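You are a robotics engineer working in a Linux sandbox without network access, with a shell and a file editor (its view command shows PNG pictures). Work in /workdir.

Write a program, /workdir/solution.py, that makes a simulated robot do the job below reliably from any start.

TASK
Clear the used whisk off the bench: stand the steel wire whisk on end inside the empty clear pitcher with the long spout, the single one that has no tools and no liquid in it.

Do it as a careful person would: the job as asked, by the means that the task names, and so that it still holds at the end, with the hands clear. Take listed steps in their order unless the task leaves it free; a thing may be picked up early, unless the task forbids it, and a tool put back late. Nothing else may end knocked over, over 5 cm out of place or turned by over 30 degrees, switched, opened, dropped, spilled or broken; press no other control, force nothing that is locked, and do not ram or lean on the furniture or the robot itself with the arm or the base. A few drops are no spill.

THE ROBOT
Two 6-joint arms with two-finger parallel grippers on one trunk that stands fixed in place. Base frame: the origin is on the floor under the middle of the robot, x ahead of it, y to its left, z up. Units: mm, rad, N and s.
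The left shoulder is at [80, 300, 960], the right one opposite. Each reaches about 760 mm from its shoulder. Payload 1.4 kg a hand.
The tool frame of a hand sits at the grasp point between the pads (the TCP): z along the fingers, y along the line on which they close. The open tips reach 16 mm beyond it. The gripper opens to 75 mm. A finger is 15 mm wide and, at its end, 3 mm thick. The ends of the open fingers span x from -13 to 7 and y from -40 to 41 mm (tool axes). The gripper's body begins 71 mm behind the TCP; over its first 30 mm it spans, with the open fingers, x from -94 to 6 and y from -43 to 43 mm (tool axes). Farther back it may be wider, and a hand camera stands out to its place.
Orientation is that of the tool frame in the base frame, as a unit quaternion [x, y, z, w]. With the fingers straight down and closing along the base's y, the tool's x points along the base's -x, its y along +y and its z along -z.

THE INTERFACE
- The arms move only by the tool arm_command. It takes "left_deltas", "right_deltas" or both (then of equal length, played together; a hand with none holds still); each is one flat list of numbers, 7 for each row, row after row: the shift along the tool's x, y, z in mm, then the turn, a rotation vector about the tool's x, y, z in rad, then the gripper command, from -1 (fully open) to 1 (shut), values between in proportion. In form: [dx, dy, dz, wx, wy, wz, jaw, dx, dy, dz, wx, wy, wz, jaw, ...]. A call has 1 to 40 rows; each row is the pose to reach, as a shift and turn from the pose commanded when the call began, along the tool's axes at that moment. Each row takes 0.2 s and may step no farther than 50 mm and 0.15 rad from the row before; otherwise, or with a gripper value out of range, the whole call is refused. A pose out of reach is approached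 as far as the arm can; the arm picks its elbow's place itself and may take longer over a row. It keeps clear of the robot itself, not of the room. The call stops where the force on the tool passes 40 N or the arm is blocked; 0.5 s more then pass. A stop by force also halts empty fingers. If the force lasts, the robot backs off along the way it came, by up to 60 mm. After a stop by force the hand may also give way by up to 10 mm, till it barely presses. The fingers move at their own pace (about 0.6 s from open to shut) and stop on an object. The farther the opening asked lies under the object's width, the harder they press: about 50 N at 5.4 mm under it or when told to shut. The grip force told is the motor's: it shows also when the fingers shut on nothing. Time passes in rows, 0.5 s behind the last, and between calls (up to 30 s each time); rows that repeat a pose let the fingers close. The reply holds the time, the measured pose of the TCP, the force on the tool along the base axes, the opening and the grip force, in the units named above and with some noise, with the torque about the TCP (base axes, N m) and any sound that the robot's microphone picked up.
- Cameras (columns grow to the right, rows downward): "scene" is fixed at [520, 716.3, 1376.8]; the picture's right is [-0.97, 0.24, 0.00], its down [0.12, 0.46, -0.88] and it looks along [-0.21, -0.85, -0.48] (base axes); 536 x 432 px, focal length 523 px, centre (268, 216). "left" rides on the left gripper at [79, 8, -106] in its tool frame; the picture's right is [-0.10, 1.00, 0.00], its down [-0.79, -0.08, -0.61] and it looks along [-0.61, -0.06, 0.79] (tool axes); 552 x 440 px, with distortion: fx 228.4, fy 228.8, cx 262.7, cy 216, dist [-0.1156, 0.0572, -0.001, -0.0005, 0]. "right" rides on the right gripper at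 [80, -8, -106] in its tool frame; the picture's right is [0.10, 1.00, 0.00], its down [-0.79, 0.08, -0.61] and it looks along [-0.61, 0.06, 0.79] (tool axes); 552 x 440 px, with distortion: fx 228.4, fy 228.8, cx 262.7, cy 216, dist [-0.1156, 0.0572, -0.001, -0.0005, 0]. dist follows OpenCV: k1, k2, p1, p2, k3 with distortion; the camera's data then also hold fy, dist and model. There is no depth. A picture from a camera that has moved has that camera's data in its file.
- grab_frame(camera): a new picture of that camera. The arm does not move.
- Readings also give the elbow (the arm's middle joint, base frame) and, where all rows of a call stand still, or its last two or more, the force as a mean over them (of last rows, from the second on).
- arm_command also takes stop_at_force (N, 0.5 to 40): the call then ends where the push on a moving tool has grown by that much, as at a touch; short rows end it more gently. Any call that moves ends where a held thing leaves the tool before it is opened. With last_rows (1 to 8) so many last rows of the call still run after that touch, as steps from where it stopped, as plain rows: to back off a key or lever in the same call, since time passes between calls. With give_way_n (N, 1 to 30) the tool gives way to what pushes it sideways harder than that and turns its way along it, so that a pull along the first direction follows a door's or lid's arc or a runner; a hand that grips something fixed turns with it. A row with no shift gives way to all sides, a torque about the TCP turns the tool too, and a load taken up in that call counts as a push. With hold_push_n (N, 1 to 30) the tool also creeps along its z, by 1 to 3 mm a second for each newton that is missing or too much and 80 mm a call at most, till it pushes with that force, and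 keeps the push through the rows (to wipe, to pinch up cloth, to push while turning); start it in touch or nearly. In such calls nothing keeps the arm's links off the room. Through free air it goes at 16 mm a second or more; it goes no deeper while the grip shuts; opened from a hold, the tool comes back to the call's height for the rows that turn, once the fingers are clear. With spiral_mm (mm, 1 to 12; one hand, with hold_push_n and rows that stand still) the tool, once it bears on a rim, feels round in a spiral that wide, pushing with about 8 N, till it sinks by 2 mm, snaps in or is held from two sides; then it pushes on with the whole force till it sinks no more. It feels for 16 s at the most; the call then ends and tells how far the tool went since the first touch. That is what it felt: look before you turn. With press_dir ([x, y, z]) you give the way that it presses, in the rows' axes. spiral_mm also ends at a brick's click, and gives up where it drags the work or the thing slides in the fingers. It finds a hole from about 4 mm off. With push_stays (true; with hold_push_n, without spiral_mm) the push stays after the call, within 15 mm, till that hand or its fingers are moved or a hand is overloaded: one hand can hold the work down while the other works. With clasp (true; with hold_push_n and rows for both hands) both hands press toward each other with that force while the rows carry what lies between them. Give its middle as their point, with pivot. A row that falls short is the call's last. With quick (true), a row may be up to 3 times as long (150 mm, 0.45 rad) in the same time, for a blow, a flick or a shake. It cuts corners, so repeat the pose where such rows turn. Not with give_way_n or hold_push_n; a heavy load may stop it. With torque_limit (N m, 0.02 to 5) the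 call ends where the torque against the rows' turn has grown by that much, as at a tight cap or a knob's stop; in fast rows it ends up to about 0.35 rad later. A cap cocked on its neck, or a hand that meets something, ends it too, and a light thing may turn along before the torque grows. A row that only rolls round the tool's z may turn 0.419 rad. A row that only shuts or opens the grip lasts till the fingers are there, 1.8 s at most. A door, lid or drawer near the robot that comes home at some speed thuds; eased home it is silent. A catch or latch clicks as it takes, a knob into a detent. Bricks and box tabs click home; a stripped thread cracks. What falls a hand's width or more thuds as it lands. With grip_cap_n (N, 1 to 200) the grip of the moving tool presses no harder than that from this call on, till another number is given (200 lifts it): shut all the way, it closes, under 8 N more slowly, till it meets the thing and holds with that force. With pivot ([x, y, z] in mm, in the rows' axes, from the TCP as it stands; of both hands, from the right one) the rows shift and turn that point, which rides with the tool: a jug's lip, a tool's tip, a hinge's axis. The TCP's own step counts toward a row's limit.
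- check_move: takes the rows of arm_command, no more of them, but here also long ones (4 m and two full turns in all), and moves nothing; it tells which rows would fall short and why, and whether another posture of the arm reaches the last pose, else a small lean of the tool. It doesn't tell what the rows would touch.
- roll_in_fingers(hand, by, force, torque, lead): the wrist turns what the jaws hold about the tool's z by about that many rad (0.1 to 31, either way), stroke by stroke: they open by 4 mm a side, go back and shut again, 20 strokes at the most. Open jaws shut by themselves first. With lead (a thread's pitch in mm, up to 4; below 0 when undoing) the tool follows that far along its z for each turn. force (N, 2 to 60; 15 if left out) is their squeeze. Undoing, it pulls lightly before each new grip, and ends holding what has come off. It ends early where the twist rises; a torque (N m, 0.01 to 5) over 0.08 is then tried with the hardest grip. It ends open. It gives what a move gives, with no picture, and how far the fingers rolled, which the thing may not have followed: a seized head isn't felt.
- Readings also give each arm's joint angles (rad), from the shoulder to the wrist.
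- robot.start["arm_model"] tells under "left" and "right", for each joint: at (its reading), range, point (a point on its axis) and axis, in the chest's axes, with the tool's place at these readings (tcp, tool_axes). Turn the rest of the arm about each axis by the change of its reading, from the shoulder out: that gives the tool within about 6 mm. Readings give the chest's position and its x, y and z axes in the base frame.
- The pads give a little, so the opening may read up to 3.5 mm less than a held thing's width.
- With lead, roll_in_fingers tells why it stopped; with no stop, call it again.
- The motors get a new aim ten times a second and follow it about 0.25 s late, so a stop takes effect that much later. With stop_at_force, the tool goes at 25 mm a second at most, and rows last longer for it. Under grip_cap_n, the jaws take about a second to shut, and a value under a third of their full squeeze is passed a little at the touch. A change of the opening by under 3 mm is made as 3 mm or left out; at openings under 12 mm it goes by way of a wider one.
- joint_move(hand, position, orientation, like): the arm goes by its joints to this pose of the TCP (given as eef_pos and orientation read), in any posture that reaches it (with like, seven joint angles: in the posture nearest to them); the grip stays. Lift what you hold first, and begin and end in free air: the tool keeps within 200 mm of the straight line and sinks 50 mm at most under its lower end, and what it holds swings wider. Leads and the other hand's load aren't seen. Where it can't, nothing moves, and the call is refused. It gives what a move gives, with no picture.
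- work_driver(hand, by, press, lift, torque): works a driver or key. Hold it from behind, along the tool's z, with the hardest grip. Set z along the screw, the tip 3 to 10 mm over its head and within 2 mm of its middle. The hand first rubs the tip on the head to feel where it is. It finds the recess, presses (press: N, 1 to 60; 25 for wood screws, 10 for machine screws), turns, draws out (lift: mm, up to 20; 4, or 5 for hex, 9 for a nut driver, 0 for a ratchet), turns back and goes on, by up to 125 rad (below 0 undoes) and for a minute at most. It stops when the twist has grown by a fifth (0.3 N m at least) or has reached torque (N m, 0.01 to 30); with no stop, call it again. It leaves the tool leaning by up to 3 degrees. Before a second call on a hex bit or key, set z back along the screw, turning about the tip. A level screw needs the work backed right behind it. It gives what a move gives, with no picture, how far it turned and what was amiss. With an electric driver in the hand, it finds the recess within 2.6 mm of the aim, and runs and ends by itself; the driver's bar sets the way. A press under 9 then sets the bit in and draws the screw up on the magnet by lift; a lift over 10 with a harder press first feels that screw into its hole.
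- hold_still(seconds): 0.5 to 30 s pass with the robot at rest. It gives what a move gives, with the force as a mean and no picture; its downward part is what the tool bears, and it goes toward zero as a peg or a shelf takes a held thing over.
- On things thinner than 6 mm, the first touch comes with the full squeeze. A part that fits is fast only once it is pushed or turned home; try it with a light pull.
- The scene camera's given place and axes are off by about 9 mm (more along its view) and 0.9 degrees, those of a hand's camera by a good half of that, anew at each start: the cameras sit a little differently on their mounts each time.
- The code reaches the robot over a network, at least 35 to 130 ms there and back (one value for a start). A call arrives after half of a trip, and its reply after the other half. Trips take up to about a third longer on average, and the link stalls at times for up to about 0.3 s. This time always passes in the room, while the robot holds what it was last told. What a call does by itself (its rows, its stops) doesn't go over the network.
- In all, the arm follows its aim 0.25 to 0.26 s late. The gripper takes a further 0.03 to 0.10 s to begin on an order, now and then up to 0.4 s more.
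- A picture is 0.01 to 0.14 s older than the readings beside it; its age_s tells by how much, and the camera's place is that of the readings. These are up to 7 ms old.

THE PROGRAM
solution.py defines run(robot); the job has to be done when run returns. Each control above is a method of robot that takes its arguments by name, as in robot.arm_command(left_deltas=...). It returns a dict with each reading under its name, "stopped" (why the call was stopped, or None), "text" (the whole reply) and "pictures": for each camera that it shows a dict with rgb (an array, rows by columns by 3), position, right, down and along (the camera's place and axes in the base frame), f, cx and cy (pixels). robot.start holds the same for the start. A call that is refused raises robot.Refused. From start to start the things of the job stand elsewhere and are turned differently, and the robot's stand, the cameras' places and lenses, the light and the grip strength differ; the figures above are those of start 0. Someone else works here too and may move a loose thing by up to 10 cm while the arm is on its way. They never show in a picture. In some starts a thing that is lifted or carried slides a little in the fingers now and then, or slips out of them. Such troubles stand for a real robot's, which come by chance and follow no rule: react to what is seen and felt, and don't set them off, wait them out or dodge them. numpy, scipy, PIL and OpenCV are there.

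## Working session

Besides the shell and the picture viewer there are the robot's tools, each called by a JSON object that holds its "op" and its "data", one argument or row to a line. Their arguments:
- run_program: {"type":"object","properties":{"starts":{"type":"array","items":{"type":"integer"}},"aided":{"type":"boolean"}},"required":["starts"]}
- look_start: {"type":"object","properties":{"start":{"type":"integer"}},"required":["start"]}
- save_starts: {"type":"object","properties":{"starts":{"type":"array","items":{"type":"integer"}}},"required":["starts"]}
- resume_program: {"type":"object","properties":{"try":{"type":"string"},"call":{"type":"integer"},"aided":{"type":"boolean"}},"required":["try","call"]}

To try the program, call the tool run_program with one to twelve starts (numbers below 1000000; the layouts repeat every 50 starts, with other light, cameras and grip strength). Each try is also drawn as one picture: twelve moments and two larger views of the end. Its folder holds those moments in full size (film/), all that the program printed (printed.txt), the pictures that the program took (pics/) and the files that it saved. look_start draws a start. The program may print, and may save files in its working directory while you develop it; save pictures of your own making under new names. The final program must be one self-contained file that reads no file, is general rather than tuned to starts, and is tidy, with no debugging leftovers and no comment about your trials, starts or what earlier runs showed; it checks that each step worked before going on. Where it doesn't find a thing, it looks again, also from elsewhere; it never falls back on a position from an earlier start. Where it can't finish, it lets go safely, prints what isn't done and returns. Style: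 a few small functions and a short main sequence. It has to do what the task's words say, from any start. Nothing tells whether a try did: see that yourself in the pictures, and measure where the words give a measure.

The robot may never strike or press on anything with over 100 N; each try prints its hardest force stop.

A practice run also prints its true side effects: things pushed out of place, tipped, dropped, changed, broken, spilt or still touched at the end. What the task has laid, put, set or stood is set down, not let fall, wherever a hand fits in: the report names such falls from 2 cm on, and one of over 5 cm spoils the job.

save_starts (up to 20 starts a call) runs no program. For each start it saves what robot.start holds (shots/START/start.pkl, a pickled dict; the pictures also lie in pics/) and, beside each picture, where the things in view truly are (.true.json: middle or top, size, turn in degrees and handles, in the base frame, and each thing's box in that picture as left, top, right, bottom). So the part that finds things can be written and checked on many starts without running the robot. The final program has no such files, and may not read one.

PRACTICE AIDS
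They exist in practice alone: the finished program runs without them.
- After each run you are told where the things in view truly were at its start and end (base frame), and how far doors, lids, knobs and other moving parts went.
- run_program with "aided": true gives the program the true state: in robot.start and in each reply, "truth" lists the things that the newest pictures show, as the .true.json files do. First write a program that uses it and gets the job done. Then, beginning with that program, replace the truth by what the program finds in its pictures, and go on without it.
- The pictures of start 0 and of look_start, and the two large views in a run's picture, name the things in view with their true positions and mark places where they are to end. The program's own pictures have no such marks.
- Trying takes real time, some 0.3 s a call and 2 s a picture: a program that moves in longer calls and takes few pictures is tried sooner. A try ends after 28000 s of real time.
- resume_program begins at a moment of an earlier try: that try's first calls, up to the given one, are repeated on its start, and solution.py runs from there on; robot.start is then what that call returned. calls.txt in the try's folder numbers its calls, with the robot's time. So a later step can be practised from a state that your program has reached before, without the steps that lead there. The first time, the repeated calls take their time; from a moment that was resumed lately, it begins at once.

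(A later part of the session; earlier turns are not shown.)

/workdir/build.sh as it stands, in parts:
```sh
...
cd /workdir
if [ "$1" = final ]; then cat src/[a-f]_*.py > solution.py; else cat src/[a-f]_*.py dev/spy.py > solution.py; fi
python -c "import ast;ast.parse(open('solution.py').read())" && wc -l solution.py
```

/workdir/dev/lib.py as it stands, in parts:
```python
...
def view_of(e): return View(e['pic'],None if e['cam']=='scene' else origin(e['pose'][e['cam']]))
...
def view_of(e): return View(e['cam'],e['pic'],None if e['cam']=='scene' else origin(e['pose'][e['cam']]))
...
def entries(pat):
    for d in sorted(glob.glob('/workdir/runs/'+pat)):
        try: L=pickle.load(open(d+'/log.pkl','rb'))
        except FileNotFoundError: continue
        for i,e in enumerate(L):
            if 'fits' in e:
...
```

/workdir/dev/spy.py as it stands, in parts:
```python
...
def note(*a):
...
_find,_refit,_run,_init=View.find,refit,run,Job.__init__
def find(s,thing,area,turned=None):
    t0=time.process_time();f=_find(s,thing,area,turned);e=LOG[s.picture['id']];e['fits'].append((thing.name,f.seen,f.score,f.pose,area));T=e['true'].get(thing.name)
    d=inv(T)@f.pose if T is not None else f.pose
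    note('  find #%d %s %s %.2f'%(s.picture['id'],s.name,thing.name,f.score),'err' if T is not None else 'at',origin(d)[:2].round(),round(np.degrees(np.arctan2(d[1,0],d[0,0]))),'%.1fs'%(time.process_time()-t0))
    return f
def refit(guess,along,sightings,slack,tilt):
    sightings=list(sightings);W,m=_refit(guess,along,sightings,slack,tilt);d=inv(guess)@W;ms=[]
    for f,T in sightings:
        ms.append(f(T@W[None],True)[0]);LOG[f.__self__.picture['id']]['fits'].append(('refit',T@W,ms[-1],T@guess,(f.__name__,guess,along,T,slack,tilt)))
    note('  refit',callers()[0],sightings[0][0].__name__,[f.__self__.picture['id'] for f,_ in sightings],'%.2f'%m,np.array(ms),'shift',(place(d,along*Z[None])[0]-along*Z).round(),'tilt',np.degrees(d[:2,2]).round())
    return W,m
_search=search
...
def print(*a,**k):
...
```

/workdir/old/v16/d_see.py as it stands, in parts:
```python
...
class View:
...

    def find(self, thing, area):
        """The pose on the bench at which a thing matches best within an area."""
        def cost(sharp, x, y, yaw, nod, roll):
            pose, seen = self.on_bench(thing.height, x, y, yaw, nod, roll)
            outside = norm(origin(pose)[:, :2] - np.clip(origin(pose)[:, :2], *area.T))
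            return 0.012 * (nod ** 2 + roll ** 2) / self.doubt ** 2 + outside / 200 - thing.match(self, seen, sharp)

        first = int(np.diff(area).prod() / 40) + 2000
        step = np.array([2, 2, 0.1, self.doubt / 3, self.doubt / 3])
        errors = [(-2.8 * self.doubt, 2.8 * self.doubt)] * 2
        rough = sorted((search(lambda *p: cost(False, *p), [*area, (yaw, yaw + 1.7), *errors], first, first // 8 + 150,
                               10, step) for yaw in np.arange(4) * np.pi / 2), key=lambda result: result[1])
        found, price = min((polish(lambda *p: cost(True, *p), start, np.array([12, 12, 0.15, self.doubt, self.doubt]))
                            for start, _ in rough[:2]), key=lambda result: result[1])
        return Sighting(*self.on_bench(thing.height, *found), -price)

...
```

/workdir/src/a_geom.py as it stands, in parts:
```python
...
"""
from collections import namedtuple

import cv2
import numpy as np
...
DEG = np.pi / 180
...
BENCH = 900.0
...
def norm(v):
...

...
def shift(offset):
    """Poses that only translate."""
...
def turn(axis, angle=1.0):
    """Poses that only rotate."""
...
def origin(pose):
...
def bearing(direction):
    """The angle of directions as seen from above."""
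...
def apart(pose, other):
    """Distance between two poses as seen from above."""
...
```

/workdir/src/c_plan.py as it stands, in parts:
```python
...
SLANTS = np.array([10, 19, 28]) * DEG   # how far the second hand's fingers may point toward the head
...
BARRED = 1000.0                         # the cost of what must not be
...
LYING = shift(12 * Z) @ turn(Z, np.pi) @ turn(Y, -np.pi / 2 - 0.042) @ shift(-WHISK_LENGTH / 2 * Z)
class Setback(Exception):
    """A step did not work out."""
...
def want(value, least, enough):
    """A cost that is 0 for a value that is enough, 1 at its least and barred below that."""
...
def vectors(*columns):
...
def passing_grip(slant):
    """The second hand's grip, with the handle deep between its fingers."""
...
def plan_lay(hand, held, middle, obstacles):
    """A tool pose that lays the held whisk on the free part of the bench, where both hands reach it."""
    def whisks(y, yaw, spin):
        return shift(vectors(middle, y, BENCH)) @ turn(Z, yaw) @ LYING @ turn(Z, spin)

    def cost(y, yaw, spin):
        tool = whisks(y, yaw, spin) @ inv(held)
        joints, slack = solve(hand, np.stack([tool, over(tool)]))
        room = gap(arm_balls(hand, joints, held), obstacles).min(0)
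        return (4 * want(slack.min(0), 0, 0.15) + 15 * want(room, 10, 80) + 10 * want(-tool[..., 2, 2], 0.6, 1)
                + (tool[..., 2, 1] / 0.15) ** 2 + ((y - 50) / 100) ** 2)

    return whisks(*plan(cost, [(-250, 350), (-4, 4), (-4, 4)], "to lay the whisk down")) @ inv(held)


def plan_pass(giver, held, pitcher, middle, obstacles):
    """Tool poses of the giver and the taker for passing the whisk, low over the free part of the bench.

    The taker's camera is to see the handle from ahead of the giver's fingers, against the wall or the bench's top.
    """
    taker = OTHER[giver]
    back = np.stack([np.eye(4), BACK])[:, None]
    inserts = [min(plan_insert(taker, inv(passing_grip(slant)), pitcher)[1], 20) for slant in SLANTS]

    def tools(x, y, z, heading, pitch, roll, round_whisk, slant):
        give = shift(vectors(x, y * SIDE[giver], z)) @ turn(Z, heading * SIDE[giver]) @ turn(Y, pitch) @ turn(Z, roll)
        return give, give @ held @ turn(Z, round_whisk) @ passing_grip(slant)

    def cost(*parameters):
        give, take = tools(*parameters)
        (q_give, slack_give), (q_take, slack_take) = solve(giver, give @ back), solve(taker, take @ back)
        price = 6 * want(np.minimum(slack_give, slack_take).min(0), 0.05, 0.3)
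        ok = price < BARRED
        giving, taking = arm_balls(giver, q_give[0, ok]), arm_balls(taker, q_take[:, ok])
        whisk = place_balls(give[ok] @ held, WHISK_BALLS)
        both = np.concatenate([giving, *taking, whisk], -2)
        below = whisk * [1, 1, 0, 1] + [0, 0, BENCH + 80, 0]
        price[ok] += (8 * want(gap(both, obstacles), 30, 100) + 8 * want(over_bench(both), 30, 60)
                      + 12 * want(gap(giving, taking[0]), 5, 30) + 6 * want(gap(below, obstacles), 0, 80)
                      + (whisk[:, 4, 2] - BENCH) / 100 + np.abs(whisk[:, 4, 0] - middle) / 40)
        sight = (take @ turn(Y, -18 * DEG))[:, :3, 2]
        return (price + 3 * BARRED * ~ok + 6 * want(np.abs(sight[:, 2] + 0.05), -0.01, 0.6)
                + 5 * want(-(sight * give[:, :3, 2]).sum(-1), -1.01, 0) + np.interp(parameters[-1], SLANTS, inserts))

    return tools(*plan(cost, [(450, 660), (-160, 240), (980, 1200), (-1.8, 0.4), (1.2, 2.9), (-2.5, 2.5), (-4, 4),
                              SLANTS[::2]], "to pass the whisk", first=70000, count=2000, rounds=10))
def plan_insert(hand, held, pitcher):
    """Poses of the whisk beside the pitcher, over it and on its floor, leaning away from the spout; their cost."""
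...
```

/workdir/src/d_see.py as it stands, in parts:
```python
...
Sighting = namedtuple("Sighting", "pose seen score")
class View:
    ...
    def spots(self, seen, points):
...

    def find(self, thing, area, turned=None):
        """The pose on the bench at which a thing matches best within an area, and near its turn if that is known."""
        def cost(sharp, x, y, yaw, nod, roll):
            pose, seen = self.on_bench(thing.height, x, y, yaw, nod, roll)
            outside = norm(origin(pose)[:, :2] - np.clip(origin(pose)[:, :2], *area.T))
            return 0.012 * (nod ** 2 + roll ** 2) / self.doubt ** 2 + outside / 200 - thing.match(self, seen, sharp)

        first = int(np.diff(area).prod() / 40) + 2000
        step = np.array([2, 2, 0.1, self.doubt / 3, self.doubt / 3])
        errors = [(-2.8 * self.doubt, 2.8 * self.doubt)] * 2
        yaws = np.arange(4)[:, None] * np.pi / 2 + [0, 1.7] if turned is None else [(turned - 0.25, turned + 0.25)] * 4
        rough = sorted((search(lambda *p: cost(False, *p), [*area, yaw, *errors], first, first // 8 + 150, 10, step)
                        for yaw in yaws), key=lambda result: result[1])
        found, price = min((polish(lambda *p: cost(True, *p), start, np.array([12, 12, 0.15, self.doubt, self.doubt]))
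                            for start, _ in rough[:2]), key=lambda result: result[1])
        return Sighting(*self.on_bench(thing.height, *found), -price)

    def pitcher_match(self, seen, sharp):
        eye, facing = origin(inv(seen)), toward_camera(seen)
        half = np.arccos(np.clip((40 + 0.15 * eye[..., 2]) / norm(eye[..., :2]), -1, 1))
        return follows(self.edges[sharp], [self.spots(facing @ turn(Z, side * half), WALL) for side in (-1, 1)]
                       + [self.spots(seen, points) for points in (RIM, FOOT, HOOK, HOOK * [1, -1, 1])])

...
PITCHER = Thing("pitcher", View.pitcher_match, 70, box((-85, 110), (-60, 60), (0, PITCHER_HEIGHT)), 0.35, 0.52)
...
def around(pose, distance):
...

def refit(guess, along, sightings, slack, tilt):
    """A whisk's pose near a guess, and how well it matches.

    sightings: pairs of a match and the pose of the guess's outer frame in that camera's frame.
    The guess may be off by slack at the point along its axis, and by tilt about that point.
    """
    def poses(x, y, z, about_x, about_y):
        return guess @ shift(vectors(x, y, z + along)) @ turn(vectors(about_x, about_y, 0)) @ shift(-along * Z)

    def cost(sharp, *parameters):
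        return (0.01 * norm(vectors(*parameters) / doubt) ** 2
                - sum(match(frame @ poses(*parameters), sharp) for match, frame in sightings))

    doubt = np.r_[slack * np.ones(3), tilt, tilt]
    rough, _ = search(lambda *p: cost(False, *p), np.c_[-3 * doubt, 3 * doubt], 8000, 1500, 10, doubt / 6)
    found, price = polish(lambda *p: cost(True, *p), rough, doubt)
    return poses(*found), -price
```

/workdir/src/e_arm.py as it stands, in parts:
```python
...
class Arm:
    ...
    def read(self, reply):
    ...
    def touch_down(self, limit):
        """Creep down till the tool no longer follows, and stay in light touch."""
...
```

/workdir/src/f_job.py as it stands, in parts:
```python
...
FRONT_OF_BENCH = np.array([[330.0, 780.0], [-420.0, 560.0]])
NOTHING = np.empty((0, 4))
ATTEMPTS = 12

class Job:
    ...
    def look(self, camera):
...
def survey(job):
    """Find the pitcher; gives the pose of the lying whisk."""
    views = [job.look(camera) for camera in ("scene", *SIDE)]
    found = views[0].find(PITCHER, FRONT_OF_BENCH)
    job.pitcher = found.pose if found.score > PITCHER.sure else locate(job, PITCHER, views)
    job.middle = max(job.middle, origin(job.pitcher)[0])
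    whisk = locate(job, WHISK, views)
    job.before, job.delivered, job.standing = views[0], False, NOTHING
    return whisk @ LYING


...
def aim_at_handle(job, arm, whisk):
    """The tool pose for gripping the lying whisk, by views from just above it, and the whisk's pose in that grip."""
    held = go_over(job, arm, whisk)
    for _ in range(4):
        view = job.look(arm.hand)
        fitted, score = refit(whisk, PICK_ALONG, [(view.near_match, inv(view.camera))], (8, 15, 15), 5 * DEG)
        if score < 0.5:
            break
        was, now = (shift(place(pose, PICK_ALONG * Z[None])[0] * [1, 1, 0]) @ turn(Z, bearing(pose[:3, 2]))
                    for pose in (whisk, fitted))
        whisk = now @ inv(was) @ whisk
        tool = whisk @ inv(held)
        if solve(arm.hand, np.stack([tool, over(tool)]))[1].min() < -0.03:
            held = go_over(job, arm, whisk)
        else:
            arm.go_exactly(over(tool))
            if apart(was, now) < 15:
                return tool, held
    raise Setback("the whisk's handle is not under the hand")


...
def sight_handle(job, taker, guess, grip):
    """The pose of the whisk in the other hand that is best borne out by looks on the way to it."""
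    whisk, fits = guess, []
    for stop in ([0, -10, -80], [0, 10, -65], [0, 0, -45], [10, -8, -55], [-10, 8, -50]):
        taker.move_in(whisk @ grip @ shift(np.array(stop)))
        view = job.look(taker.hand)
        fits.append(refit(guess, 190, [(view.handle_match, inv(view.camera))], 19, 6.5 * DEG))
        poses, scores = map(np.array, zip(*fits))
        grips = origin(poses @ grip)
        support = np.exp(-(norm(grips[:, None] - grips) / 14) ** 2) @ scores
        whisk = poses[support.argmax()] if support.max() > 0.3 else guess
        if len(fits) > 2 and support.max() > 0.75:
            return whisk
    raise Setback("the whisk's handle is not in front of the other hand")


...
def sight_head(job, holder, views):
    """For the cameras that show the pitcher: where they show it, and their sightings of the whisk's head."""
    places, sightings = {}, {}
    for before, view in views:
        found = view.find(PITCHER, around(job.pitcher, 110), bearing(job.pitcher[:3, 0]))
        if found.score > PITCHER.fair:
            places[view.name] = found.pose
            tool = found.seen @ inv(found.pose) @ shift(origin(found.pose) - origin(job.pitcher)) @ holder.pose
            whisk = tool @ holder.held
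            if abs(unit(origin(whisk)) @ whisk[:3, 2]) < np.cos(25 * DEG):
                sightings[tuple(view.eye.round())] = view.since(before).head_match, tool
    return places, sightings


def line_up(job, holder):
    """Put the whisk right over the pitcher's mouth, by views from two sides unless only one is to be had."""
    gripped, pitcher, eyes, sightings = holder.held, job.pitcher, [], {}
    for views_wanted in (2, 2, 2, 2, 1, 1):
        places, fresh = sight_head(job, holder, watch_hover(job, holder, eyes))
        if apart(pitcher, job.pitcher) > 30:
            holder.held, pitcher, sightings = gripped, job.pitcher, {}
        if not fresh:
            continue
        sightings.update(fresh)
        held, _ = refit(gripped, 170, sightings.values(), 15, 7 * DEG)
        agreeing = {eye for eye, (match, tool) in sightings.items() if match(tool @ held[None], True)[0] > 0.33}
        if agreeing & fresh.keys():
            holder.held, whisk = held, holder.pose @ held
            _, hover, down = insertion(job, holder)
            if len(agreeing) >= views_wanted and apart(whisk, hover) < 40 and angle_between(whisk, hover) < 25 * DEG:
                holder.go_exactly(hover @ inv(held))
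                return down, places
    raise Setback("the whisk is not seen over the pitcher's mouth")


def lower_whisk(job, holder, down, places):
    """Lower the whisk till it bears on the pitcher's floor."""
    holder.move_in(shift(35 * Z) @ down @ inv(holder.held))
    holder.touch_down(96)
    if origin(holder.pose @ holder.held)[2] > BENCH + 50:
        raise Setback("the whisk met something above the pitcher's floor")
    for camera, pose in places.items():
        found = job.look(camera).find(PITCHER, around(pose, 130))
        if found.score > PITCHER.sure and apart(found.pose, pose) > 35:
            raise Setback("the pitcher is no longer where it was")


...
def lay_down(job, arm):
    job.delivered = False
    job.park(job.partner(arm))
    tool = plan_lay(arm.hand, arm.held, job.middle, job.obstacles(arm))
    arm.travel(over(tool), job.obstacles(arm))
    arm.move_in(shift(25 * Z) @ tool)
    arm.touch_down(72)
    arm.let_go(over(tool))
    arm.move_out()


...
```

```bash
cd /workdir && cat view/reg1.txt view/reg2.txt | grep scene | cut -c1-110
```

```text
306 18 scene old 0.72 d1 | 0.73 d0 0.73 d0 0.73 d0 0.73 d0 [ 14. -13.  -9.] [-1. -1. -0.] 0.6s
306 23 scene old 0.73 d0 | 0.74 d0 0.74 d0 0.74 d0 0.74 d0 [ 14. -13. -10.] [-1. -1. -0.] 0.6s
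306 28 scene old 0.73 d0 | 0.74 d0 0.74 d0 0.74 d0 0.74 d0 [ 14. -13. -10.] [-1. -1. -0.] 0.6s
306 33 scene old 0.70 d0 | 0.71 d1 0.71 d0 0.71 d1 0.72 d0 [ 12. -12. -12.] [-1. -1. -0.] 0.6s
306 38 scene old 0.72 d0 | 0.73 d0 0.73 d0 0.73 d0 0.73 d0 [ 14. -13. -10.] [-1. -1. -0.] 0.6s
306 43 scene old 0.79 d0 | 0.80 d0 0.80 d0 0.80 d0 0.80 d0 [ 13. -12. -11.] [-1. -1. -0.] 0.5s
106 21 scene old 0.62 d1 | 0.69 d0 0.69 d0 0.69 d0 0.69 d0 [ 0. -4. -3.] [-1. -1. -0.] 0.5s
106 45 scene old 0.59 d1 | 0.67 d0 0.67 d0 0.67 d0 0.67 d0 [ 0. -5. -2.] [-1. -1.  0.] 0.5s
106 50 scene old 0.59 d0 | 0.66 d0 0.66 d0 0.66 d0 0.66 d0 [ 0. -6. -3.] [-1. -1.  0.] 0.5s
116 14 scene old 0.29 d3 | 0.34 d0 0.33 d1 0.34 d0 0.34 d0 [ 10.   6. -27.] [ 1. -1.  0.] 0.6s
116 19 scene old 0.25 d2 | 0.28 d0 0.28 d0 0.28 d0 0.28 d0 [ 11.   5. -26.] [ 0. -0. -0.] 0.6s
120 21 scene old 0.83 d1 | 0.85 d0 0.85 d0 0.85 d0 0.85 d0 [-3. -1. 11.] [0. 1. 0.] 0.5s
126 32 scene old 0.72 d0 | 0.76 d0 0.76 d0 0.74 d0 0.76 d0 [-8. -1.  7.] [-0.  1. -0.] 0.5s
126 37 scene old 0.76 d1 | 0.80 d0 0.80 d0 0.81 d0 0.80 d0 [-8. -1.  6.] [-0.  1. -0.] 0.6s
126 42 scene old 0.74 d1 | 0.78 d0 0.78 d0 0.78 d0 0.77 d0 [-8. -1.  6.] [-0.  1. -0.] 0.5s
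126 47 scene old 0.76 d0 | 0.79 d0 0.79 d0 0.79 d0 0.79 d0 [-7. -1.  7.] [-0.  1. -0.] 0.6s
128 13 scene old 0.81 d1 | 0.87 d0 0.87 d0 0.86 d0 0.87 d0 [-3. -7.  3.] [-1. -0. -1.] 0.6s
33 13 scene old 0.39 d2 | 0.45 d0 0.45 d0 0.45 d0 0.45 d0 [ 13.  -3. -21.] [-0. -0. -0.] 0.5s
33 18 scene old 0.40 d2 | 0.46 d0 0.46 d0 0.46 d0 0.46 d0 [ 13.  -3. -21.] [-0. -0. -0.] 0.6s
33 23 scene old 0.44 d2 | 0.50 d0 0.50 d0 0.49 d0 0.50 d0 [ 15.  -3. -22.] [-1. -1.  0.] 0.5s
38 21 scene old 0.63 d2 | 0.71 d0 0.71 d0 0.71 d0 0.71 d0 [  3.  -6. -30.] [-0. -1.  0.] 0.5s
42 18 scene old 0.62 d0 | 0.63 d0 0.63 d0 0.63 d0 0.63 d0 [-1.  1. -2.] [ 0. -1.  0.] 0.5s
42 23 scene old 0.60 d1 | 0.61 d0 0.61 d0 0.61 d0 0.61 d0 [ 1. -1.  7.] [ 0. -0.  0.] 0.5s
200 20 scene old 0.87 d1 | 0.76 d0 0.76 d0 0.76 d0 0.76 d0 [-2.  1. -0.] [ 0.  0. -0.] 0.5s
202 28 scene old 0.83 d0 | 0.86 d0 0.86 d0 0.86 d0 0.86 d0 [-5. -0. -4.] [0. 0. 0.] 0.6s
203 15 scene old 0.53 d1 | 0.40 d0 0.40 d0 0.40 d0 0.40 d0 [-41. -96.  -4.] [-0. -0. -0.] 0.5s
203 20 scene old 0.86 d1 | 0.90 d0 0.90 d0 0.90 d0 0.90 d0 [-4.  2. 16.] [ 0. -0. -1.] 0.5s
203 25 scene old 0.86 d1 | 0.89 d0 0.89 d0 0.89 d0 0.89 d0 [-4.  2. 15.] [-0. -0. -1.] 0.5s
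203 30 scene old 0.87 d1 | 0.91 d0 0.91 d0 0.91 d0 0.91 d0 [-4.  2. 16.] [ 0. -0. -1.] 0.6s
203 35 scene old 0.85 d1 | 0.89 d0 0.89 d0 0.88 d0 0.89 d0 [-4.  2. 16.] [ 0. -0. -1.] 0.5s
203 40 scene old 0.66 d1 | 0.68 d0 0.68 d0 0.68 d0 0.68 d0 [-5.  2. 17.] [ 0. -0. -1.] 0.5s
204 16 scene old 0.97 d1 | 0.99 d0 0.99 d0 0.99 d0 0.99 d0 [-0.  0. -4.] [-0. -0.  0.] 0.5s
204 21 scene old 0.93 d1 | 0.95 d0 0.95 d0 0.95 d0 0.95 d0 [-0.  0. -4.] [-0. -0.  0.] 0.5s
205 28 scene old 0.85 d0 | 0.86 d0 0.87 d0 0.86 d0 0.87 d0 [-7.  4. 10.] [1. 1. 0.] 0.6s
208 16 scene old 0.58 d1 | 0.59 d0 0.59 d0 0.59 d0 0.59 d0 [-2. -5.  8.] [-1. -0.  0.] 0.5s
208 21 scene old 0.61 d1 | 0.65 d0 0.65 d0 0.65 d0 0.65 d0 [-1. -7. 13.] [-1. -0.  0.] 0.5s
203 21 scene old 0.64 d1 | 0.64 d0 0.64 d0 0.64 d0 0.64 d0 [ 5. -3.  6.] [ 0. -0.  0.] 0.5s
203 26 scene old 0.83 d2 | 0.88 d0 0.88 d0 0.88 d0 0.88 d0 [ 1. -0. 17.] [-0. -0. -0.] 0.5s
207 15 scene old 0.77 d1 | 0.79 d0 0.79 d0 0.79 d0 0.79 d0 [-5.  2. -6.] [ 1. -0. -0.] 0.5s
207 20 scene old 0.77 d1 | 0.78 d0 0.78 d0 0.78 d0 0.78 d0 [-5.  2. -5.] [ 1.  0. -0.] 0.5s
210 15 scene old 0.74 d1 | 0.77 d0 0.77 d0 0.77 d0 0.77 d0 [ 2.  0. -6.] [-0. -0. -1.] 0.5s
253 16 scene old 0.78 d1 | 0.79 d0 0.79 d0 0.79 d0 0.79 d0 [-4.  5. -5.] [1. 0. 0.] 0.5s
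253 21 scene old 0.76 d1 | 0.77 d0 0.77 d0 0.77 d0 0.77 d0 [-4.  5. -5.] [1. 0. 0.] 0.6s
201 13 scene old 0.76 d0 | 0.79 d0 0.79 d0 0.80 d0 0.79 d0 [1. 7. 3.] [ 1. -0. -0.] 0.7s
206 14 scene old 0.88 d0 | 0.93 d0 0.91 d0 0.93 d0 0.91 d0 [14. -5. 21.] [-0. -2. -0.] 0.6s
206 19 scene old 0.89 d0 | 0.93 d0 0.92 d0 0.94 d0 0.94 d0 [14. -4. 21.] [-0. -2. -0.] 0.6s
206 24 scene old 0.89 d0 | 0.92 d0 0.93 d0 0.93 d0 0.93 d0 [14. -5. 21.] [-0. -2. -0.] 0.6s
209 13 scene old 0.73 d1 | 0.77 d0 0.77 d0 0.77 d0 0.77 d0 [-4. -2. -5.] [-0.  0. -0.] 0.5s
213 19 scene old 0.75 d1 | 0.76 d0 0.76 d0 0.76 d0 0.76 d0 [ 2. -1.  5.] [ 1. -0.  0.] 0.5s
215 13 scene old 0.44 d1 | 0.45 d0 0.45 d0 0.45 d0 0.46 d0 [ 1. 10. 18.] [ 1.  0. -0.] 0.5s
215 18 scene old 0.43 d3 | 0.49 d0 0.49 d0 0.49 d0 0.49 d0 [ 2.  5. 29.] [ 0. -0. -0.] 0.5s
220 29 scene old 0.86 d2 | 0.95 d0 0.95 d0 0.95 d0 0.95 d0 [-4. -0. 12.] [ 1.  1. -0.] 0.6s
226 14 scene old 0.99 d0 | 0.99 d0 0.99 d0 0.99 d0 0.99 d0 [ 1. -0. -3.] [-0. -0. -0.] 0.5s
230 14 scene old 0.85 d0 | 0.88 d0 0.88 d0 0.88 d0 0.88 d0 [ 0.  0. -8.] [ 1. -0.  1.] 0.6s
237 13 scene old 0.89 d0 | 0.90 d0 0.90 d0 0.90 d0 0.90 d0 [-3. -0.  3.] [-0.  1. -0.] 0.5s
240 15 scene old 0.70 d1 | 0.82 d0 0.82 d0 0.83 d0 0.83 d0 [ -4.   2. -11.] [1. 0. 1.] 0.5s
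244 13 scene old 0.69 d2 | 0.76 d0 0.77 d0 0.77 d0 0.77 d0 [ 3. -5. -4.] [-1. -1.  0.] 0.5s
246 14 scene old 0.72 d0 | 0.73 d0 0.73 d0 0.73 d0 0.73 d0 [-4.  2.  4.] [1. 0. 0.] 0.6s
```

```bash
cd /workdir && for f in runs/01[1-9]_*/trace.txt runs/02*/trace.txt; do [ -f $f ] && python - $f <<'EOF'
import sys,re
L=open(sys.argv[1]).read().split('\n')
for i,l in enumerate(L):
    if 'PRINT' in l and 'left the' in l:
        rows=[x for x in L[:i] if re.match(r'\d',x)];after=[x for x in L[i:] if re.match(r'\d',x)]
        w=lambda x:(re.findall(r'\(\[.*?\)',x) or [''])[0]
        print(sys.argv[1].split('/')[1],rows[-1].split()[1][:28],re.findall(r'\[.*?\]',rows[-1])[0],'prev',w(rows[-2]),'now',w(rows[-1]),'rest',w(after[min(3,len(after)-1)]) if after else '')
EOF
done
```

```text
011_start27 move_out<pick_up [492. 287. 986.] prev ([505.0, 252.0, 912.0], 112.0) now ([505.0, 256.0, 912.0], 112.0) rest ([505.0, 256.0, 912.0], 112.0)
011_start27 travel<hand_over [493.  99. 982.] prev ([516.0, 106.0, 932.0], -152.0) now ([514.0, 102.0, 912.0], -150.0) rest ([514.0, 102.0, 912.0], -150.0)
011_start27 move_out<pick_up [468.  84. 994.] prev ([515.0, 102.0, 912.0], -152.0) now ([506.0, 102.0, 912.0], -151.0) rest ([506.0, 102.0, 912.0], -151.0)
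013_start38 travel<hand_over [545. 138. 990.] prev ([540.0, 115.0, 914.0], 46.0) now ([536.0, 113.0, 912.0], 72.0) rest ([536.0, 113.0, 912.0], 72.0)
013_start39 move_out<pick_up [414.  91. 987.] prev ([430.0, 102.0, 912.0], -165.0) now ([417.0, 100.0, 911.0], -165.0) rest ([417.0, 100.0, 911.0], -165.0)
013_start39 move_out<pick_up [390.  80. 980.] prev ([416.0, 102.0, 911.0], -166.0) now ([406.0, 93.0, 911.0], -170.0) rest ([406.0, 93.0, 911.0], -170.0)
013_start39 move_out<pick_up [373.  69. 988.] prev ([410.0, 78.0, 911.0], -170.0) now ([389.0, 78.0, 919.0], -171.0) rest ([389.0, 76.0, 910.0], -170.0)
013_start46 move_out<pick_up [507.  68. 980.] prev ([520.0, 80.0, 912.0], -98.0) now ([511.0, 77.0, 912.0], -98.0) rest ([511.0, 77.0, 912.0], -98.0)
015_start24 travel<hand_over [ 607.  196. 1020.] prev ([646.0, 207.0, 933.0], 76.0) now ([642.0, 253.0, 912.0], 179.0) rest ([642.0, 253.0, 912.0], 179.0)
015_start24 pick_up [606. 256. 965.] prev ([643.0, 257.0, 912.0], 178.0) now ([636.0, 257.0, 912.0], 177.0) rest ([636.0, 257.0, 912.0], 177.0)
015_start24 travel<hand_over [ 616.  175. 1029.] prev ([606.0, 261.0, 957.0], 177.0) now ([617.0, 142.0, 911.0], 166.0) rest ([617.0, 142.0, 911.0], 166.0)
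015_start38 travel<hand_over [ 569.  139. 1003.] prev ([543.0, 64.0, 951.0], -28.0) now ([559.0, 125.0, 912.0], -44.0) rest ([559.0, 125.0, 912.0], -44.0)
015_start38 pick_up [592. 159. 962.] prev ([554.0, 165.0, 912.0], -3.0) now ([555.0, 165.0, 912.0], -4.0) rest ([555.0, 165.0, 912.0], -4.0)
015_start38 pick_up [600. 155. 974.] prev ([556.0, 162.0, 912.0], -5.0) now ([564.0, 159.0, 912.0], -4.0) rest ([564.0, 159.0, 912.0], -4.0)
015_start48 pick_up [434. 200. 953.] prev ([473.0, 195.0, 912.0], 175.0) now ([467.0, 195.0, 912.0], 175.0) rest ([467.0, 195.0, 912.0], 175.0)
016_start38 move_out<pick_up [594. 102. 963.] prev ([592.0, 88.0, 952.0], 36.0) now ([572.0, 81.0, 912.0], 37.0) rest ([572.0, 81.0, 912.0], 37.0)
017_start120 travel<hand_over [519.  -1. 960.] prev ([509.0, 52.0, 912.0], -87.0) now ([509.0, 52.0, 912.0], -87.0) rest ([509.0, 52.0, 912.0], -87.0)
017_start126 move_out<pick_up [423. 450. 982.] prev ([439.0, 406.0, 943.0], 113.0) now ([441.0, 418.0, 912.0], 114.0) rest ([441.0, 418.0, 912.0], 114.0)
017_start126 move_out<pick_up [408. 459. 984.] prev ([425.0, 411.0, 943.0], 112.0) now ([426.0, 420.0, 912.0], 112.0) rest ([426.0, 420.0, 912.0], 112.0)
017_start126 pick_up [400. 458. 949.] prev ([418.0, 417.0, 912.0], 112.0) now ([415.0, 421.0, 912.0], 112.0) rest ([415.0, 421.0, 912.0], 112.0)
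017_start38 travel<hand_over [606. 100. 969.] prev ([564.0, 82.0, 940.0], 36.0) now ([582.0, 80.0, 912.0], 24.0) rest ([582.0, 80.0, 912.0], 24.0)
017_start42 move_out<pick_up [382. 220. 984.] prev ([385.0, 201.0, 946.0], 108.0) now ([381.0, 214.0, 912.0], 108.0) rest ([381.0, 214.0, 912.0], 108.0)
018_start213 move_out<pick_up [516. 421. 973.] prev ([495.0, 393.0, 954.0], 45.0) now ([499.0, 396.0, 912.0], 46.0) rest ([499.0, 396.0, 912.0], 46.0)
018_start220 travel<hand_over [ 543.   84. 1050.] prev ([520.0, 53.0, 959.0], -87.0) now ([532.0, 19.0, 912.0], -100.0) rest ([532.0, 19.0, 912.0], -100.0)
018_start220 travel<hand_over [ 552.   87. 1049.] prev ([519.0, 28.0, 950.0], -102.0) now ([529.0, 62.0, 912.0], -95.0) rest ([529.0, 62.0, 912.0], -95.0)
019_start202 travel<hand_over<hand_over [ 499.  193. 1020.] prev ([468.0, 160.0, 976.0], 153.0) now ([501.0, 156.0, 912.0], -157.0) rest ([501.0, 156.0, 912.0], -157.0)
019_start205 travel<hand_over<hand_over [ 503.  187. 1028.] prev ([470.0, 118.0, 980.0], 52.0) now ([418.0, 110.0, 912.0], 96.0) rest ([418.0, 110.0, 912.0], 96.0)
```

```bash
cd /workdir && python - <<'EOF'
def sub(path, old, new):
    s = open(path).read()
    assert s.count(old) == 1, (path, old, s.count(old))
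    open(path, "w").write(s.replace(old, new))

sub("src/d_see.py",
'''    def find(self, thing, area, turned=None):
        """The pose on the bench at which a thing matches best within an area, and near its turn if that is known."""
''',
'''    def find(self, thing, area):
        """The pose on the bench at which a thing matches best within an area."""
''')
sub("src/d_see.py",
'''        yaws = np.arange(4)[:, None] * np.pi / 2 + [0, 1.7] if turned is None else [(turned - 0.25, turned + 0.25)] * 4
''',
'''        yaws = np.arange(4)[:, None] * np.pi / 2 + [0, 1.7]
''')
sub("src/d_see.py",
'''    def pitcher_match(self, seen, sharp):
''',
'''    def refind(self, thing, pose):
        """The same for a thing whose pose is known, left shifted and tilted by all the errors of the camera."""
        tilts = [1.25 * self.doubt, 1.25 * self.doubt, 6 * DEG]
        found, score = refit(pose, thing.height, [(partial(thing.match, self), inv(self.camera))], 40, tilts)
        return Sighting(found, inv(self.camera) @ found, score)

    def pitcher_match(self, seen, sharp):
''')
sub("src/a_geom.py", "from collections import namedtuple\n", "from collections import namedtuple\nfrom functools import partial\n")
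sub("src/d_see.py",
'''def refit(guess, along, sightings, slack, tilt):
    """A whisk's pose near a guess, and how well it matches.

    sightings: pairs of a match and the pose of the guess's outer frame in that camera's frame.
    The guess may be off by slack at the point along its axis, and by tilt about that point.
    """
    def poses(x, y, z, about_x, about_y):
        return guess @ shift(vectors(x, y, z + along)) @ turn(vectors(about_x, about_y, 0)) @ shift(-along * Z)
''',
'''def refit(guess, along, sightings, slack, tilts):
    """A thing's pose near a guess, and how well it matches.

    sightings: pairs of a match and the pose of the guess's outer frame in that camera's frame.
    The guess may be off by slack at the point along its z, and by tilts about two or three axes through that point.
    """
    def poses(x, y, z, about_x, about_y, about_z=0):
        return guess @ shift(vectors(x, y, z + along)) @ turn(vectors(about_x, about_y, about_z)) @ shift(-along * Z)
''')
sub("src/d_see.py", "np.r_[slack * np.ones(3), tilt, tilt]", "np.r_[slack * np.ones(3), tilts]")
sub("src/f_job.py", "(8, 15, 15), 5 * DEG)", "(8, 15, 15), [5 * DEG] * 2)")
sub("src/f_job.py", "19, 6.5 * DEG))", "19, [6.5 * DEG] * 2))")
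sub("src/f_job.py", "15, 7 * DEG)", "15, [7 * DEG] * 2)")
sub("src/f_job.py",
'''        found = view.find(PITCHER, around(job.pitcher, 110), bearing(job.pitcher[:3, 0]))
''',
'''        found = view.refind(PITCHER, job.pitcher)
''')
sub("src/f_job.py",
'''            tool = found.seen @ inv(found.pose) @ shift(origin(found.pose) - origin(job.pitcher)) @ holder.pose
''',
'''            tool = found.seen @ inv(job.pitcher) @ holder.pose
''')
sub("src/f_job.py",
'''        found = job.look(camera).find(PITCHER, around(pose, 130))
''',
'''        found = job.look(camera).refind(PITCHER, pose)
''')
sub("src/f_job.py",
'''    job.middle = max(job.middle, origin(job.pitcher)[0])
''',
'''    job.middle = np.clip(origin(job.pitcher)[0], job.middle, EASY_REACH)
''')
sub("src/f_job.py",
'''NOTHING = np.empty((0, 4))
''',
'''EASY_REACH = 610.0  # the x up to which both hands get at a thing that lies between them
NOTHING = np.empty((0, 4))
''')
sub("src/f_job.py", "    arm.touch_down(72)\n", "    arm.touch_down(96)\n")
sub("src/c_plan.py",
'''    """A tool pose that lays the held whisk on the free part of the bench, where both hands reach it."""
    def whisks(y, yaw, spin):
        return shift(vectors(middle, y, BENCH)) @ turn(Z, yaw) @ LYING @ turn(Z, spin)
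''',
'''    """A tool pose that lays the held whisk head first on the free part of the bench, where both hands reach it."""
    def whisks(y, yaw, spin):
        return shift(vectors(middle, y, BENCH)) @ turn(Z, yaw) @ LYING @ turn(Y, 10 * DEG) @ turn(Z, spin)
''')
sub("src/c_plan.py",
'''    inserts = [min(plan_insert(taker, inv(passing_grip(slant)), pitcher)[1], 20) for slant in SLANTS]
''',
'''    inserts = np.array([plan_insert(taker, inv(passing_grip(slant)), pitcher)[1] for slant in SLANTS])
    if inserts.min() >= BARRED:
        raise Setback(f"the {taker} hand does not reach the pitcher")
''')
sub("src/c_plan.py",
'''                + 5 * want(-(sight * give[:, :3, 2]).sum(-1), -1.01, 0) + np.interp(parameters[-1], SLANTS, inserts))
''',
'''                + 5 * want(-(sight * give[:, :3, 2]).sum(-1), -1.01, 0)
                + np.interp(parameters[-1], SLANTS, np.minimum(inserts, 20)))
''')
# the logging wrapper
sub("dev/spy.py", "def find(s,thing,area,turned=None):\n    t0=time.process_time();f=_find(s,thing,area,turned)", "def find(s,thing,area):\n    t0=time.process_time();f=_find(s,thing,area)")
sub("dev/spy.py", "    sightings=list(sightings);W,m=_refit(guess,along,sightings,slack,tilt);d=inv(guess)@W;ms=[]\n",
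"""    sightings=list(sightings);W,m=_refit(guess,along,sightings,slack,tilt);d=inv(guess)@W;ms=[]
    if len(tilt)==3:
        v=sightings[0][0].args[0];LOG[v.picture['id']]['fits'].append(('pitcher',inv(v.camera)@W,m,W,None))
        note('  refind #%d %s %.2f'%(v.picture['id'],v.name,m),(origin(W)-origin(guess)).round(),(Rotation.from_matrix(d[:3,:3]).as_rotvec()/DEG).round());return W,m
""")
EOF
./build.sh; cat > dev/reg2.py <<'EOF'
exec(open('/workdir/dev/lib.py').read())
for pat in sys.argv[1:]:
  for e in entries(pat):
    if not e['tag'].startswith('watch_hover<line_up'): continue
    old=[f for f in e['fits'] if f[0]=='pitcher']
    if not old: continue
    v=view_of(e);res=[v.refind(PITCHER,e['pitcher']) for _ in range(3)]
    best=max(res,key=lambda r:r.score);mouth=np.array([[0,0,160.]])
    d=lambda s:norm(v.spots(s,mouth)-v.spots(best.seen,mouth))[0]*norm(origin(best.seen))/e['pic']['f']
    # a wrong belief: the same search round a place where there is no pitcher
    wrong=[v.refind(PITCHER,shift(o)@e['pitcher']).score for o in ([0,230,0],[0,-230,0])]
    print(e['start'],e['i'],e['cam'],'old %.2f |'%old[0][2],' '.join('%.2f d%.0f a%.0f'%(r.score,d(r.seen),apart(r.pose,best.pose)) for r in res),'| empty',np.round(wrong,2),flush=True)
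EOF
(python dev/reg2.py '022_*' '017_*' '019_*' > view/reg1.txt &  python dev/reg2.py '018_*' '020_*' > view/reg2.txt; wait); cat view/reg1.txt view/reg2.txt | awk '{print}' | grep -v scene; cat view/reg1.txt view/reg2.txt | grep scene | grep -E " d[2-9]| d[1-9][0-9]|0\.3[0-9]?\]|\[ ?0\.3"
```

```text
1116 solution.py
306 17 left old 0.28 | 0.71 d0 a0 0.71 d0 a0 0.71 d0 a0 | empty [0.05 0.29]
306 22 left old 0.24 | 0.51 d0 a0 0.51 d0 a0 0.51 d3 a2 | empty [0.15 0.1 ]
306 27 left old 0.29 | 0.69 d0 a0 0.69 d0 a0 0.69 d0 a0 | empty [0.03 0.33]
306 32 left old 0.28 | 0.50 d0 a0 0.50 d0 a0 0.50 d0 a0 | empty [0.21 0.08]
306 37 left old 0.35 | 0.50 d0 a0 0.50 d0 a0 0.50 d0 a0 | empty [0.2  0.31]
306 42 left old 0.21 | 0.50 d0 a0 0.50 d1 a1 0.50 d1 a1 | empty [ 0.26 -0.  ]
106 20 left old 0.54 | 0.71 d1 a0 0.71 d0 a0 0.71 d0 a0 | empty [0.02 0.45]
106 44 left old 0.56 | 0.72 d0 a0 0.72 d0 a0 0.72 d0 a0 | empty [0.04 0.38]
106 49 left old 0.28 | 0.60 d0 a0 0.60 d0 a0 0.60 d0 a0 | empty [0.14 0.09]
116 13 left old 0.37 | 0.64 d0 a0 0.64 d0 a0 0.64 d0 a0 | empty [-0.    0.24]
116 18 left old 0.44 | 0.73 d0 a0 0.73 d0 a0 0.73 d0 a0 | empty [0.05 0.44]
120 20 left old 0.51 | 0.62 d0 a0 0.62 d0 a0 0.62 d0 a0 | empty [0.2  0.04]
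126 31 left old 0.27 | 0.44 d0 a0 0.44 d0 a0 0.44 d0 a0 | empty [0.17 0.1 ]
126 36 left old 0.26 | 0.42 d0 a0 0.42 d0 a0 0.42 d0 a0 | empty [0.   0.21]
126 41 left old 0.34 | 0.61 d0 a0 0.61 d0 a0 0.61 d0 a0 | empty [0.15 0.02]
126 46 left old 0.47 | 0.56 d0 a0 0.56 d0 a0 0.56 d0 a0 | empty [0.17 0.14]
128 12 left old 0.76 | 0.80 d0 a0 0.80 d0 a0 0.80 d0 a0 | empty [0.   0.23]
33 12 left old 0.26 | 0.26 d0 a0 0.26 d1 a1 0.26 d0 a0 | empty [0.23 0.01]
33 17 left old 0.48 | 0.48 d0 a0 0.48 d1 a0 0.48 d0 a0 | empty [0.  0.2]
33 22 left old 0.41 | 0.44 d0 a0 0.44 d0 a0 0.44 d0 a0 | empty [0.03 0.36]
38 20 left old 0.51 | 0.65 d1 a0 0.65 d0 a0 0.65 d0 a0 | empty [0.02 0.39]
42 17 left old 0.40 | 0.49 d0 a0 0.49 d0 a1 0.49 d0 a0 | empty [0.   0.33]
42 22 left old 0.46 | 0.58 d0 a0 0.58 d0 a0 0.58 d0 a0 | empty [ 0.23 -0.  ]
200 19 left old 0.41 | 0.53 d0 a0 0.53 d0 a0 0.53 d0 a0 | empty [0.2  0.01]
202 27 left old 0.60 | 0.61 d0 a0 0.61 d0 a0 0.61 d0 a0 | empty [0.   0.23]
203 14 left old 0.49 | 0.41 d0 a0 0.41 d0 a0 0.41 d0 a0 | empty [0.24 0.39]
203 19 left old 0.53 | 0.65 d0 a0 0.65 d0 a0 0.65 d0 a0 | empty [ 0.2 -0. ]
203 24 left old 0.71 | 0.86 d0 a0 0.86 d0 a0 0.86 d0 a0 | empty [0.  0.2]
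203 29 left old 0.49 | 0.61 d0 a0 0.61 d0 a0 0.61 d0 a0 | empty [ 0.17 -0.  ]
203 34 left old 0.61 | 0.86 d0 a0 0.86 d0 a0 0.86 d0 a0 | empty [0.08 0.45]
203 39 left old 0.75 | 0.79 d0 a0 0.79 d0 a0 0.79 d0 a0 | empty [ 0.17 -0.  ]
204 15 left old 0.52 | 0.61 d0 a0 0.61 d0 a0 0.61 d0 a0 | empty [0.18 0.04]
204 20 left old 0.83 | 0.85 d0 a0 0.85 d0 a0 0.85 d0 a0 | empty [0.   0.37]
205 27 left old 0.67 | 0.77 d0 a0 0.77 d0 a0 0.77 d0 a0 | empty [0.03 0.27]
208 15 left old 0.66 | 0.74 d0 a0 0.74 d0 a0 0.74 d0 a0 | empty [0.  0.2]
208 20 left old 0.53 | 0.55 d0 a0 0.55 d0 a1 0.55 d0 a1 | empty [0.2  0.04]
201 12 left old 0.76 | 0.83 d0 a0 0.83 d0 a0 0.83 d0 a0 | empty [0.   0.34]
206 13 left old 0.25 | 0.69 d0 a0 0.69 d0 a0 0.69 d0 a0 | empty [0.06 0.35]
206 18 left old 0.29 | 0.55 d0 a0 0.55 d0 a0 0.55 d0 a0 | empty [0.15 0.08]
206 23 left old 0.37 | 0.73 d0 a0 0.73 d0 a0 0.73 d0 a0 | empty [0.02 0.39]
209 12 left old 0.59 | 0.78 d0 a0 0.78 d0 a0 0.78 d0 a0 | empty [0.2  0.06]
213 18 left old 0.52 | 0.60 d0 a0 0.60 d0 a0 0.60 d0 a0 | empty [ 0.2 -0. ]
215 12 left old 0.69 | 0.73 d0 a0 0.73 d0 a0 0.73 d0 a0 | empty [0.12 0.11]
215 17 left old 0.54 | 0.80 d0 a0 0.80 d0 a0 0.80 d0 a0 | empty [0.   0.19]
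220 28 left old 0.41 | 0.60 d0 a0 0.60 d0 a0 0.60 d0 a0 | empty [0.21 0.04]
226 13 left old 0.39 | 0.71 d0 a0 0.71 d0 a0 0.71 d0 a0 | empty [0.17 0.04]
230 13 left old 0.52 | 0.65 d0 a0 0.65 d0 a0 0.65 d0 a0 | empty [0.18 0.  ]
237 12 left old 0.68 | 0.68 d0 a0 0.68 d0 a0 0.68 d0 a0 | empty [0.16 0.04]
240 14 left old 0.57 | 0.61 d0 a0 0.61 d0 a1 0.61 d0 a1 | empty [0.14 0.06]
244 12 left old 0.60 | 0.69 d0 a1 0.69 d0 a0 0.69 d0 a0 | empty [0.05 0.27]
246 13 left old 0.47 | 0.70 d0 a0 0.70 d1 a4 0.70 d0 a0 | empty [0.   0.26]
203 20 left old 0.54 | 0.55 d0 a0 0.55 d0 a0 0.55 d0 a0 | empty [0.18 0.1 ]
203 25 left old 0.58 | 0.71 d0 a0 0.71 d0 a0 0.71 d0 a0 | empty [ 0.18 -0.  ]
207 14 left old 0.62 | 0.75 d0 a1 0.75 d0 a0 0.75 d0 a1 | empty [0.24 0.02]
207 19 left old 0.79 | 0.82 d0 a0 0.82 d0 a0 0.82 d0 a0 | empty [0.   0.41]
210 14 left old 0.59 | 0.66 d0 a0 0.66 d0 a0 0.66 d0 a0 | empty [0.13 0.02]
253 15 left old 0.41 | 0.70 d0 a1 0.70 d0 a0 0.70 d0 a0 | empty [0.23 0.06]
253 20 left old 0.63 | 0.76 d0 a0 0.76 d0 a1 0.76 d0 a0 | empty [0.   0.29]
42 18 scene old 0.62 | 0.63 d1 a1 0.63 d0 a0 0.63 d2 a0 | empty [0.23 0.17]
203 15 scene old 0.53 | 0.42 d0 a1 0.42 d0 a0 0.42 d0 a0 | empty [0.21 0.38]
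```

{"op": "run_program", "data": {
  "starts": [306,320,346,324,317,326],
  "aided": true
}}

```text
start 306: the program ran to its end; ended at 159 s after 108 calls; force stops 0; side effects: none; picture: runs/023_start306/film.png
truly, at the start (base frame, mm): whisk middle [587.0, 281.0, 912.0], turned 100.0 degrees; tall pitcher top [672.0, -254.0, 904.0], turned -173.0 degrees; long spout pitcher middle [655.0, -256.0, 974.0], turned -173.0 degrees; batter jug middle [615.0, 670.0, 980.0], turned -70.0 degrees
truly, at the end (base frame, mm): whisk middle [664.0, -207.0, 1014.0], turned 114.0 degrees; tall pitcher top [672.0, -254.0, 904.0], turned -173.0 degrees; long spout pitcher middle [655.0, -256.0, 974.0], turned -173.0 degrees
truly, parts that move: thermometer button slides from 0 (shut) to 2 (open) mm: -0 at the start, -0 to -0 on the way, -0 at the end; blender button slides from 0 (shut) to 2 (open) mm: -0 at the start, -0 to -0 on the way, -0 at the end
The whisk stands in the pitcher.

start 320: the program ran to its end; ended at 119 s after 85 calls; force stops 0; side effects: none; picture: runs/023_start320/film.png
truly, at the start (base frame, mm): whisk middle [522.0, 29.0, 912.0], turned -86.0 degrees; tall pitcher top [710.0, -100.0, 904.0], turned 0.0 degrees; long spout pitcher middle [727.0, -100.0, 974.0], turned 0.0 degrees
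truly, at the end (base frame, mm): whisk middle [662.0, -101.0, 1015.0], turned -179.0 degrees; tall pitcher top [710.0, -100.0, 904.0], turned 0.0 degrees
truly, parts that move: mister head slides from 0 (shut) to 7 (open) mm: -0 at the start, -0 to -0 on the way, -0 at the end; scoop release wire turns from 0 (shut) to 2 (open) degrees: -0 at the start, -0 to -0 on the way, -0 at the end
The whisk stands in the pitcher.

start 346: the program ran to its end; ended at 137 s after 101 calls; force stops 0; side effects: none; picture: runs/023_start346/film.png
truly, at the start (base frame, mm): whisk middle [525.0, 80.0, 912.0], turned -95.0 degrees; tall pitcher top [689.0, -139.0, 904.0], turned 40.0 degrees; long spout pitcher middle [702.0, -128.0, 974.0], turned 40.0 degrees
truly, at the end (base frame, mm): whisk middle [650.0, -168.0, 1016.0], turned -151.0 degrees; tall pitcher top [689.0, -139.0, 904.0], turned 40.0 degrees
The whisk stands in the pitcher.

start 324: the program ran to its end; ended at 137 s after 96 calls; force stops 0; side effects: none; picture: runs/023_start324/film.png
truly, at the start (base frame, mm): whisk middle [674.0, 203.0, 912.0], turned 76.0 degrees; tall pitcher top [635.0, -209.0, 904.0], turned 141.0 degrees; long spout pitcher middle [622.0, -198.0, 974.0], turned 141.0 degrees
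truly, at the end (base frame, mm): whisk middle [669.0, -245.0, 1017.0], turned -55.0 degrees; tall pitcher top [635.0, -209.0, 904.0], turned 141.0 degrees; long spout pitcher middle [622.0, -198.0, 974.0], turned 141.0 degrees
The whisk stands in the pitcher.

start 317: the program ran to its end; ended at 181 s after 129 calls; force stops 0; side effects: none; picture: runs/023_start317/film.png
truly, at the start (base frame, mm): whisk middle [562.0, 212.0, 912.0], turned 132.0 degrees; tall pitcher top [635.0, -269.0, 904.0], turned 14.0 degrees; long spout pitcher middle [652.0, -265.0, 974.0], turned 14.0 degrees; batter jug middle [615.0, 670.0, 980.0], turned -70.0 degrees
truly, at the end (base frame, mm): whisk middle [588.0, -264.0, 1014.0], turned 160.0 degrees; tall pitcher top [635.0, -269.0, 904.0], turned 14.0 degrees; long spout pitcher middle [652.0, -265.0, 974.0], turned 14.0 degrees
truly, parts that move: blender button slides from 0 (shut) to 2 (open) mm: -0 at the start, -0 to -0 on the way, -0 at the end; thermometer button slides from 0 (shut) to 2 (open) mm: -0 at the start, -0 to -0 on the way, -0 at the end
Setback: the whisk left the left hand
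The whisk stands in the pitcher.

start 326: the program ran to its end; ended at 141 s after 102 calls; force stops 0; side effects: none; picture: runs/023_start326/film.png
truly, at the start (base frame, mm): whisk middle [449.0, 410.0, 912.0], turned 114.0 degrees; tall pitcher top [459.0, 55.0, 904.0], turned 56.0 degrees; batter jug middle [465.0, 870.0, 980.0], turned -70.0 degrees
truly, at the end (base frame, mm): whisk middle [431.0, 17.0, 1014.0], turned -133.0 degrees; tall pitcher top [459.0, 55.0, 904.0], turned 56.0 degrees; long spout pitcher middle [469.0, 69.0, 974.0], turned 56.0 degrees
truly, parts that move: blender button slides from 0 (shut) to 2 (open) mm: -0 at the start, -0 to -0 on the way, -0 at the end
The whisk stands in the pitcher.
```

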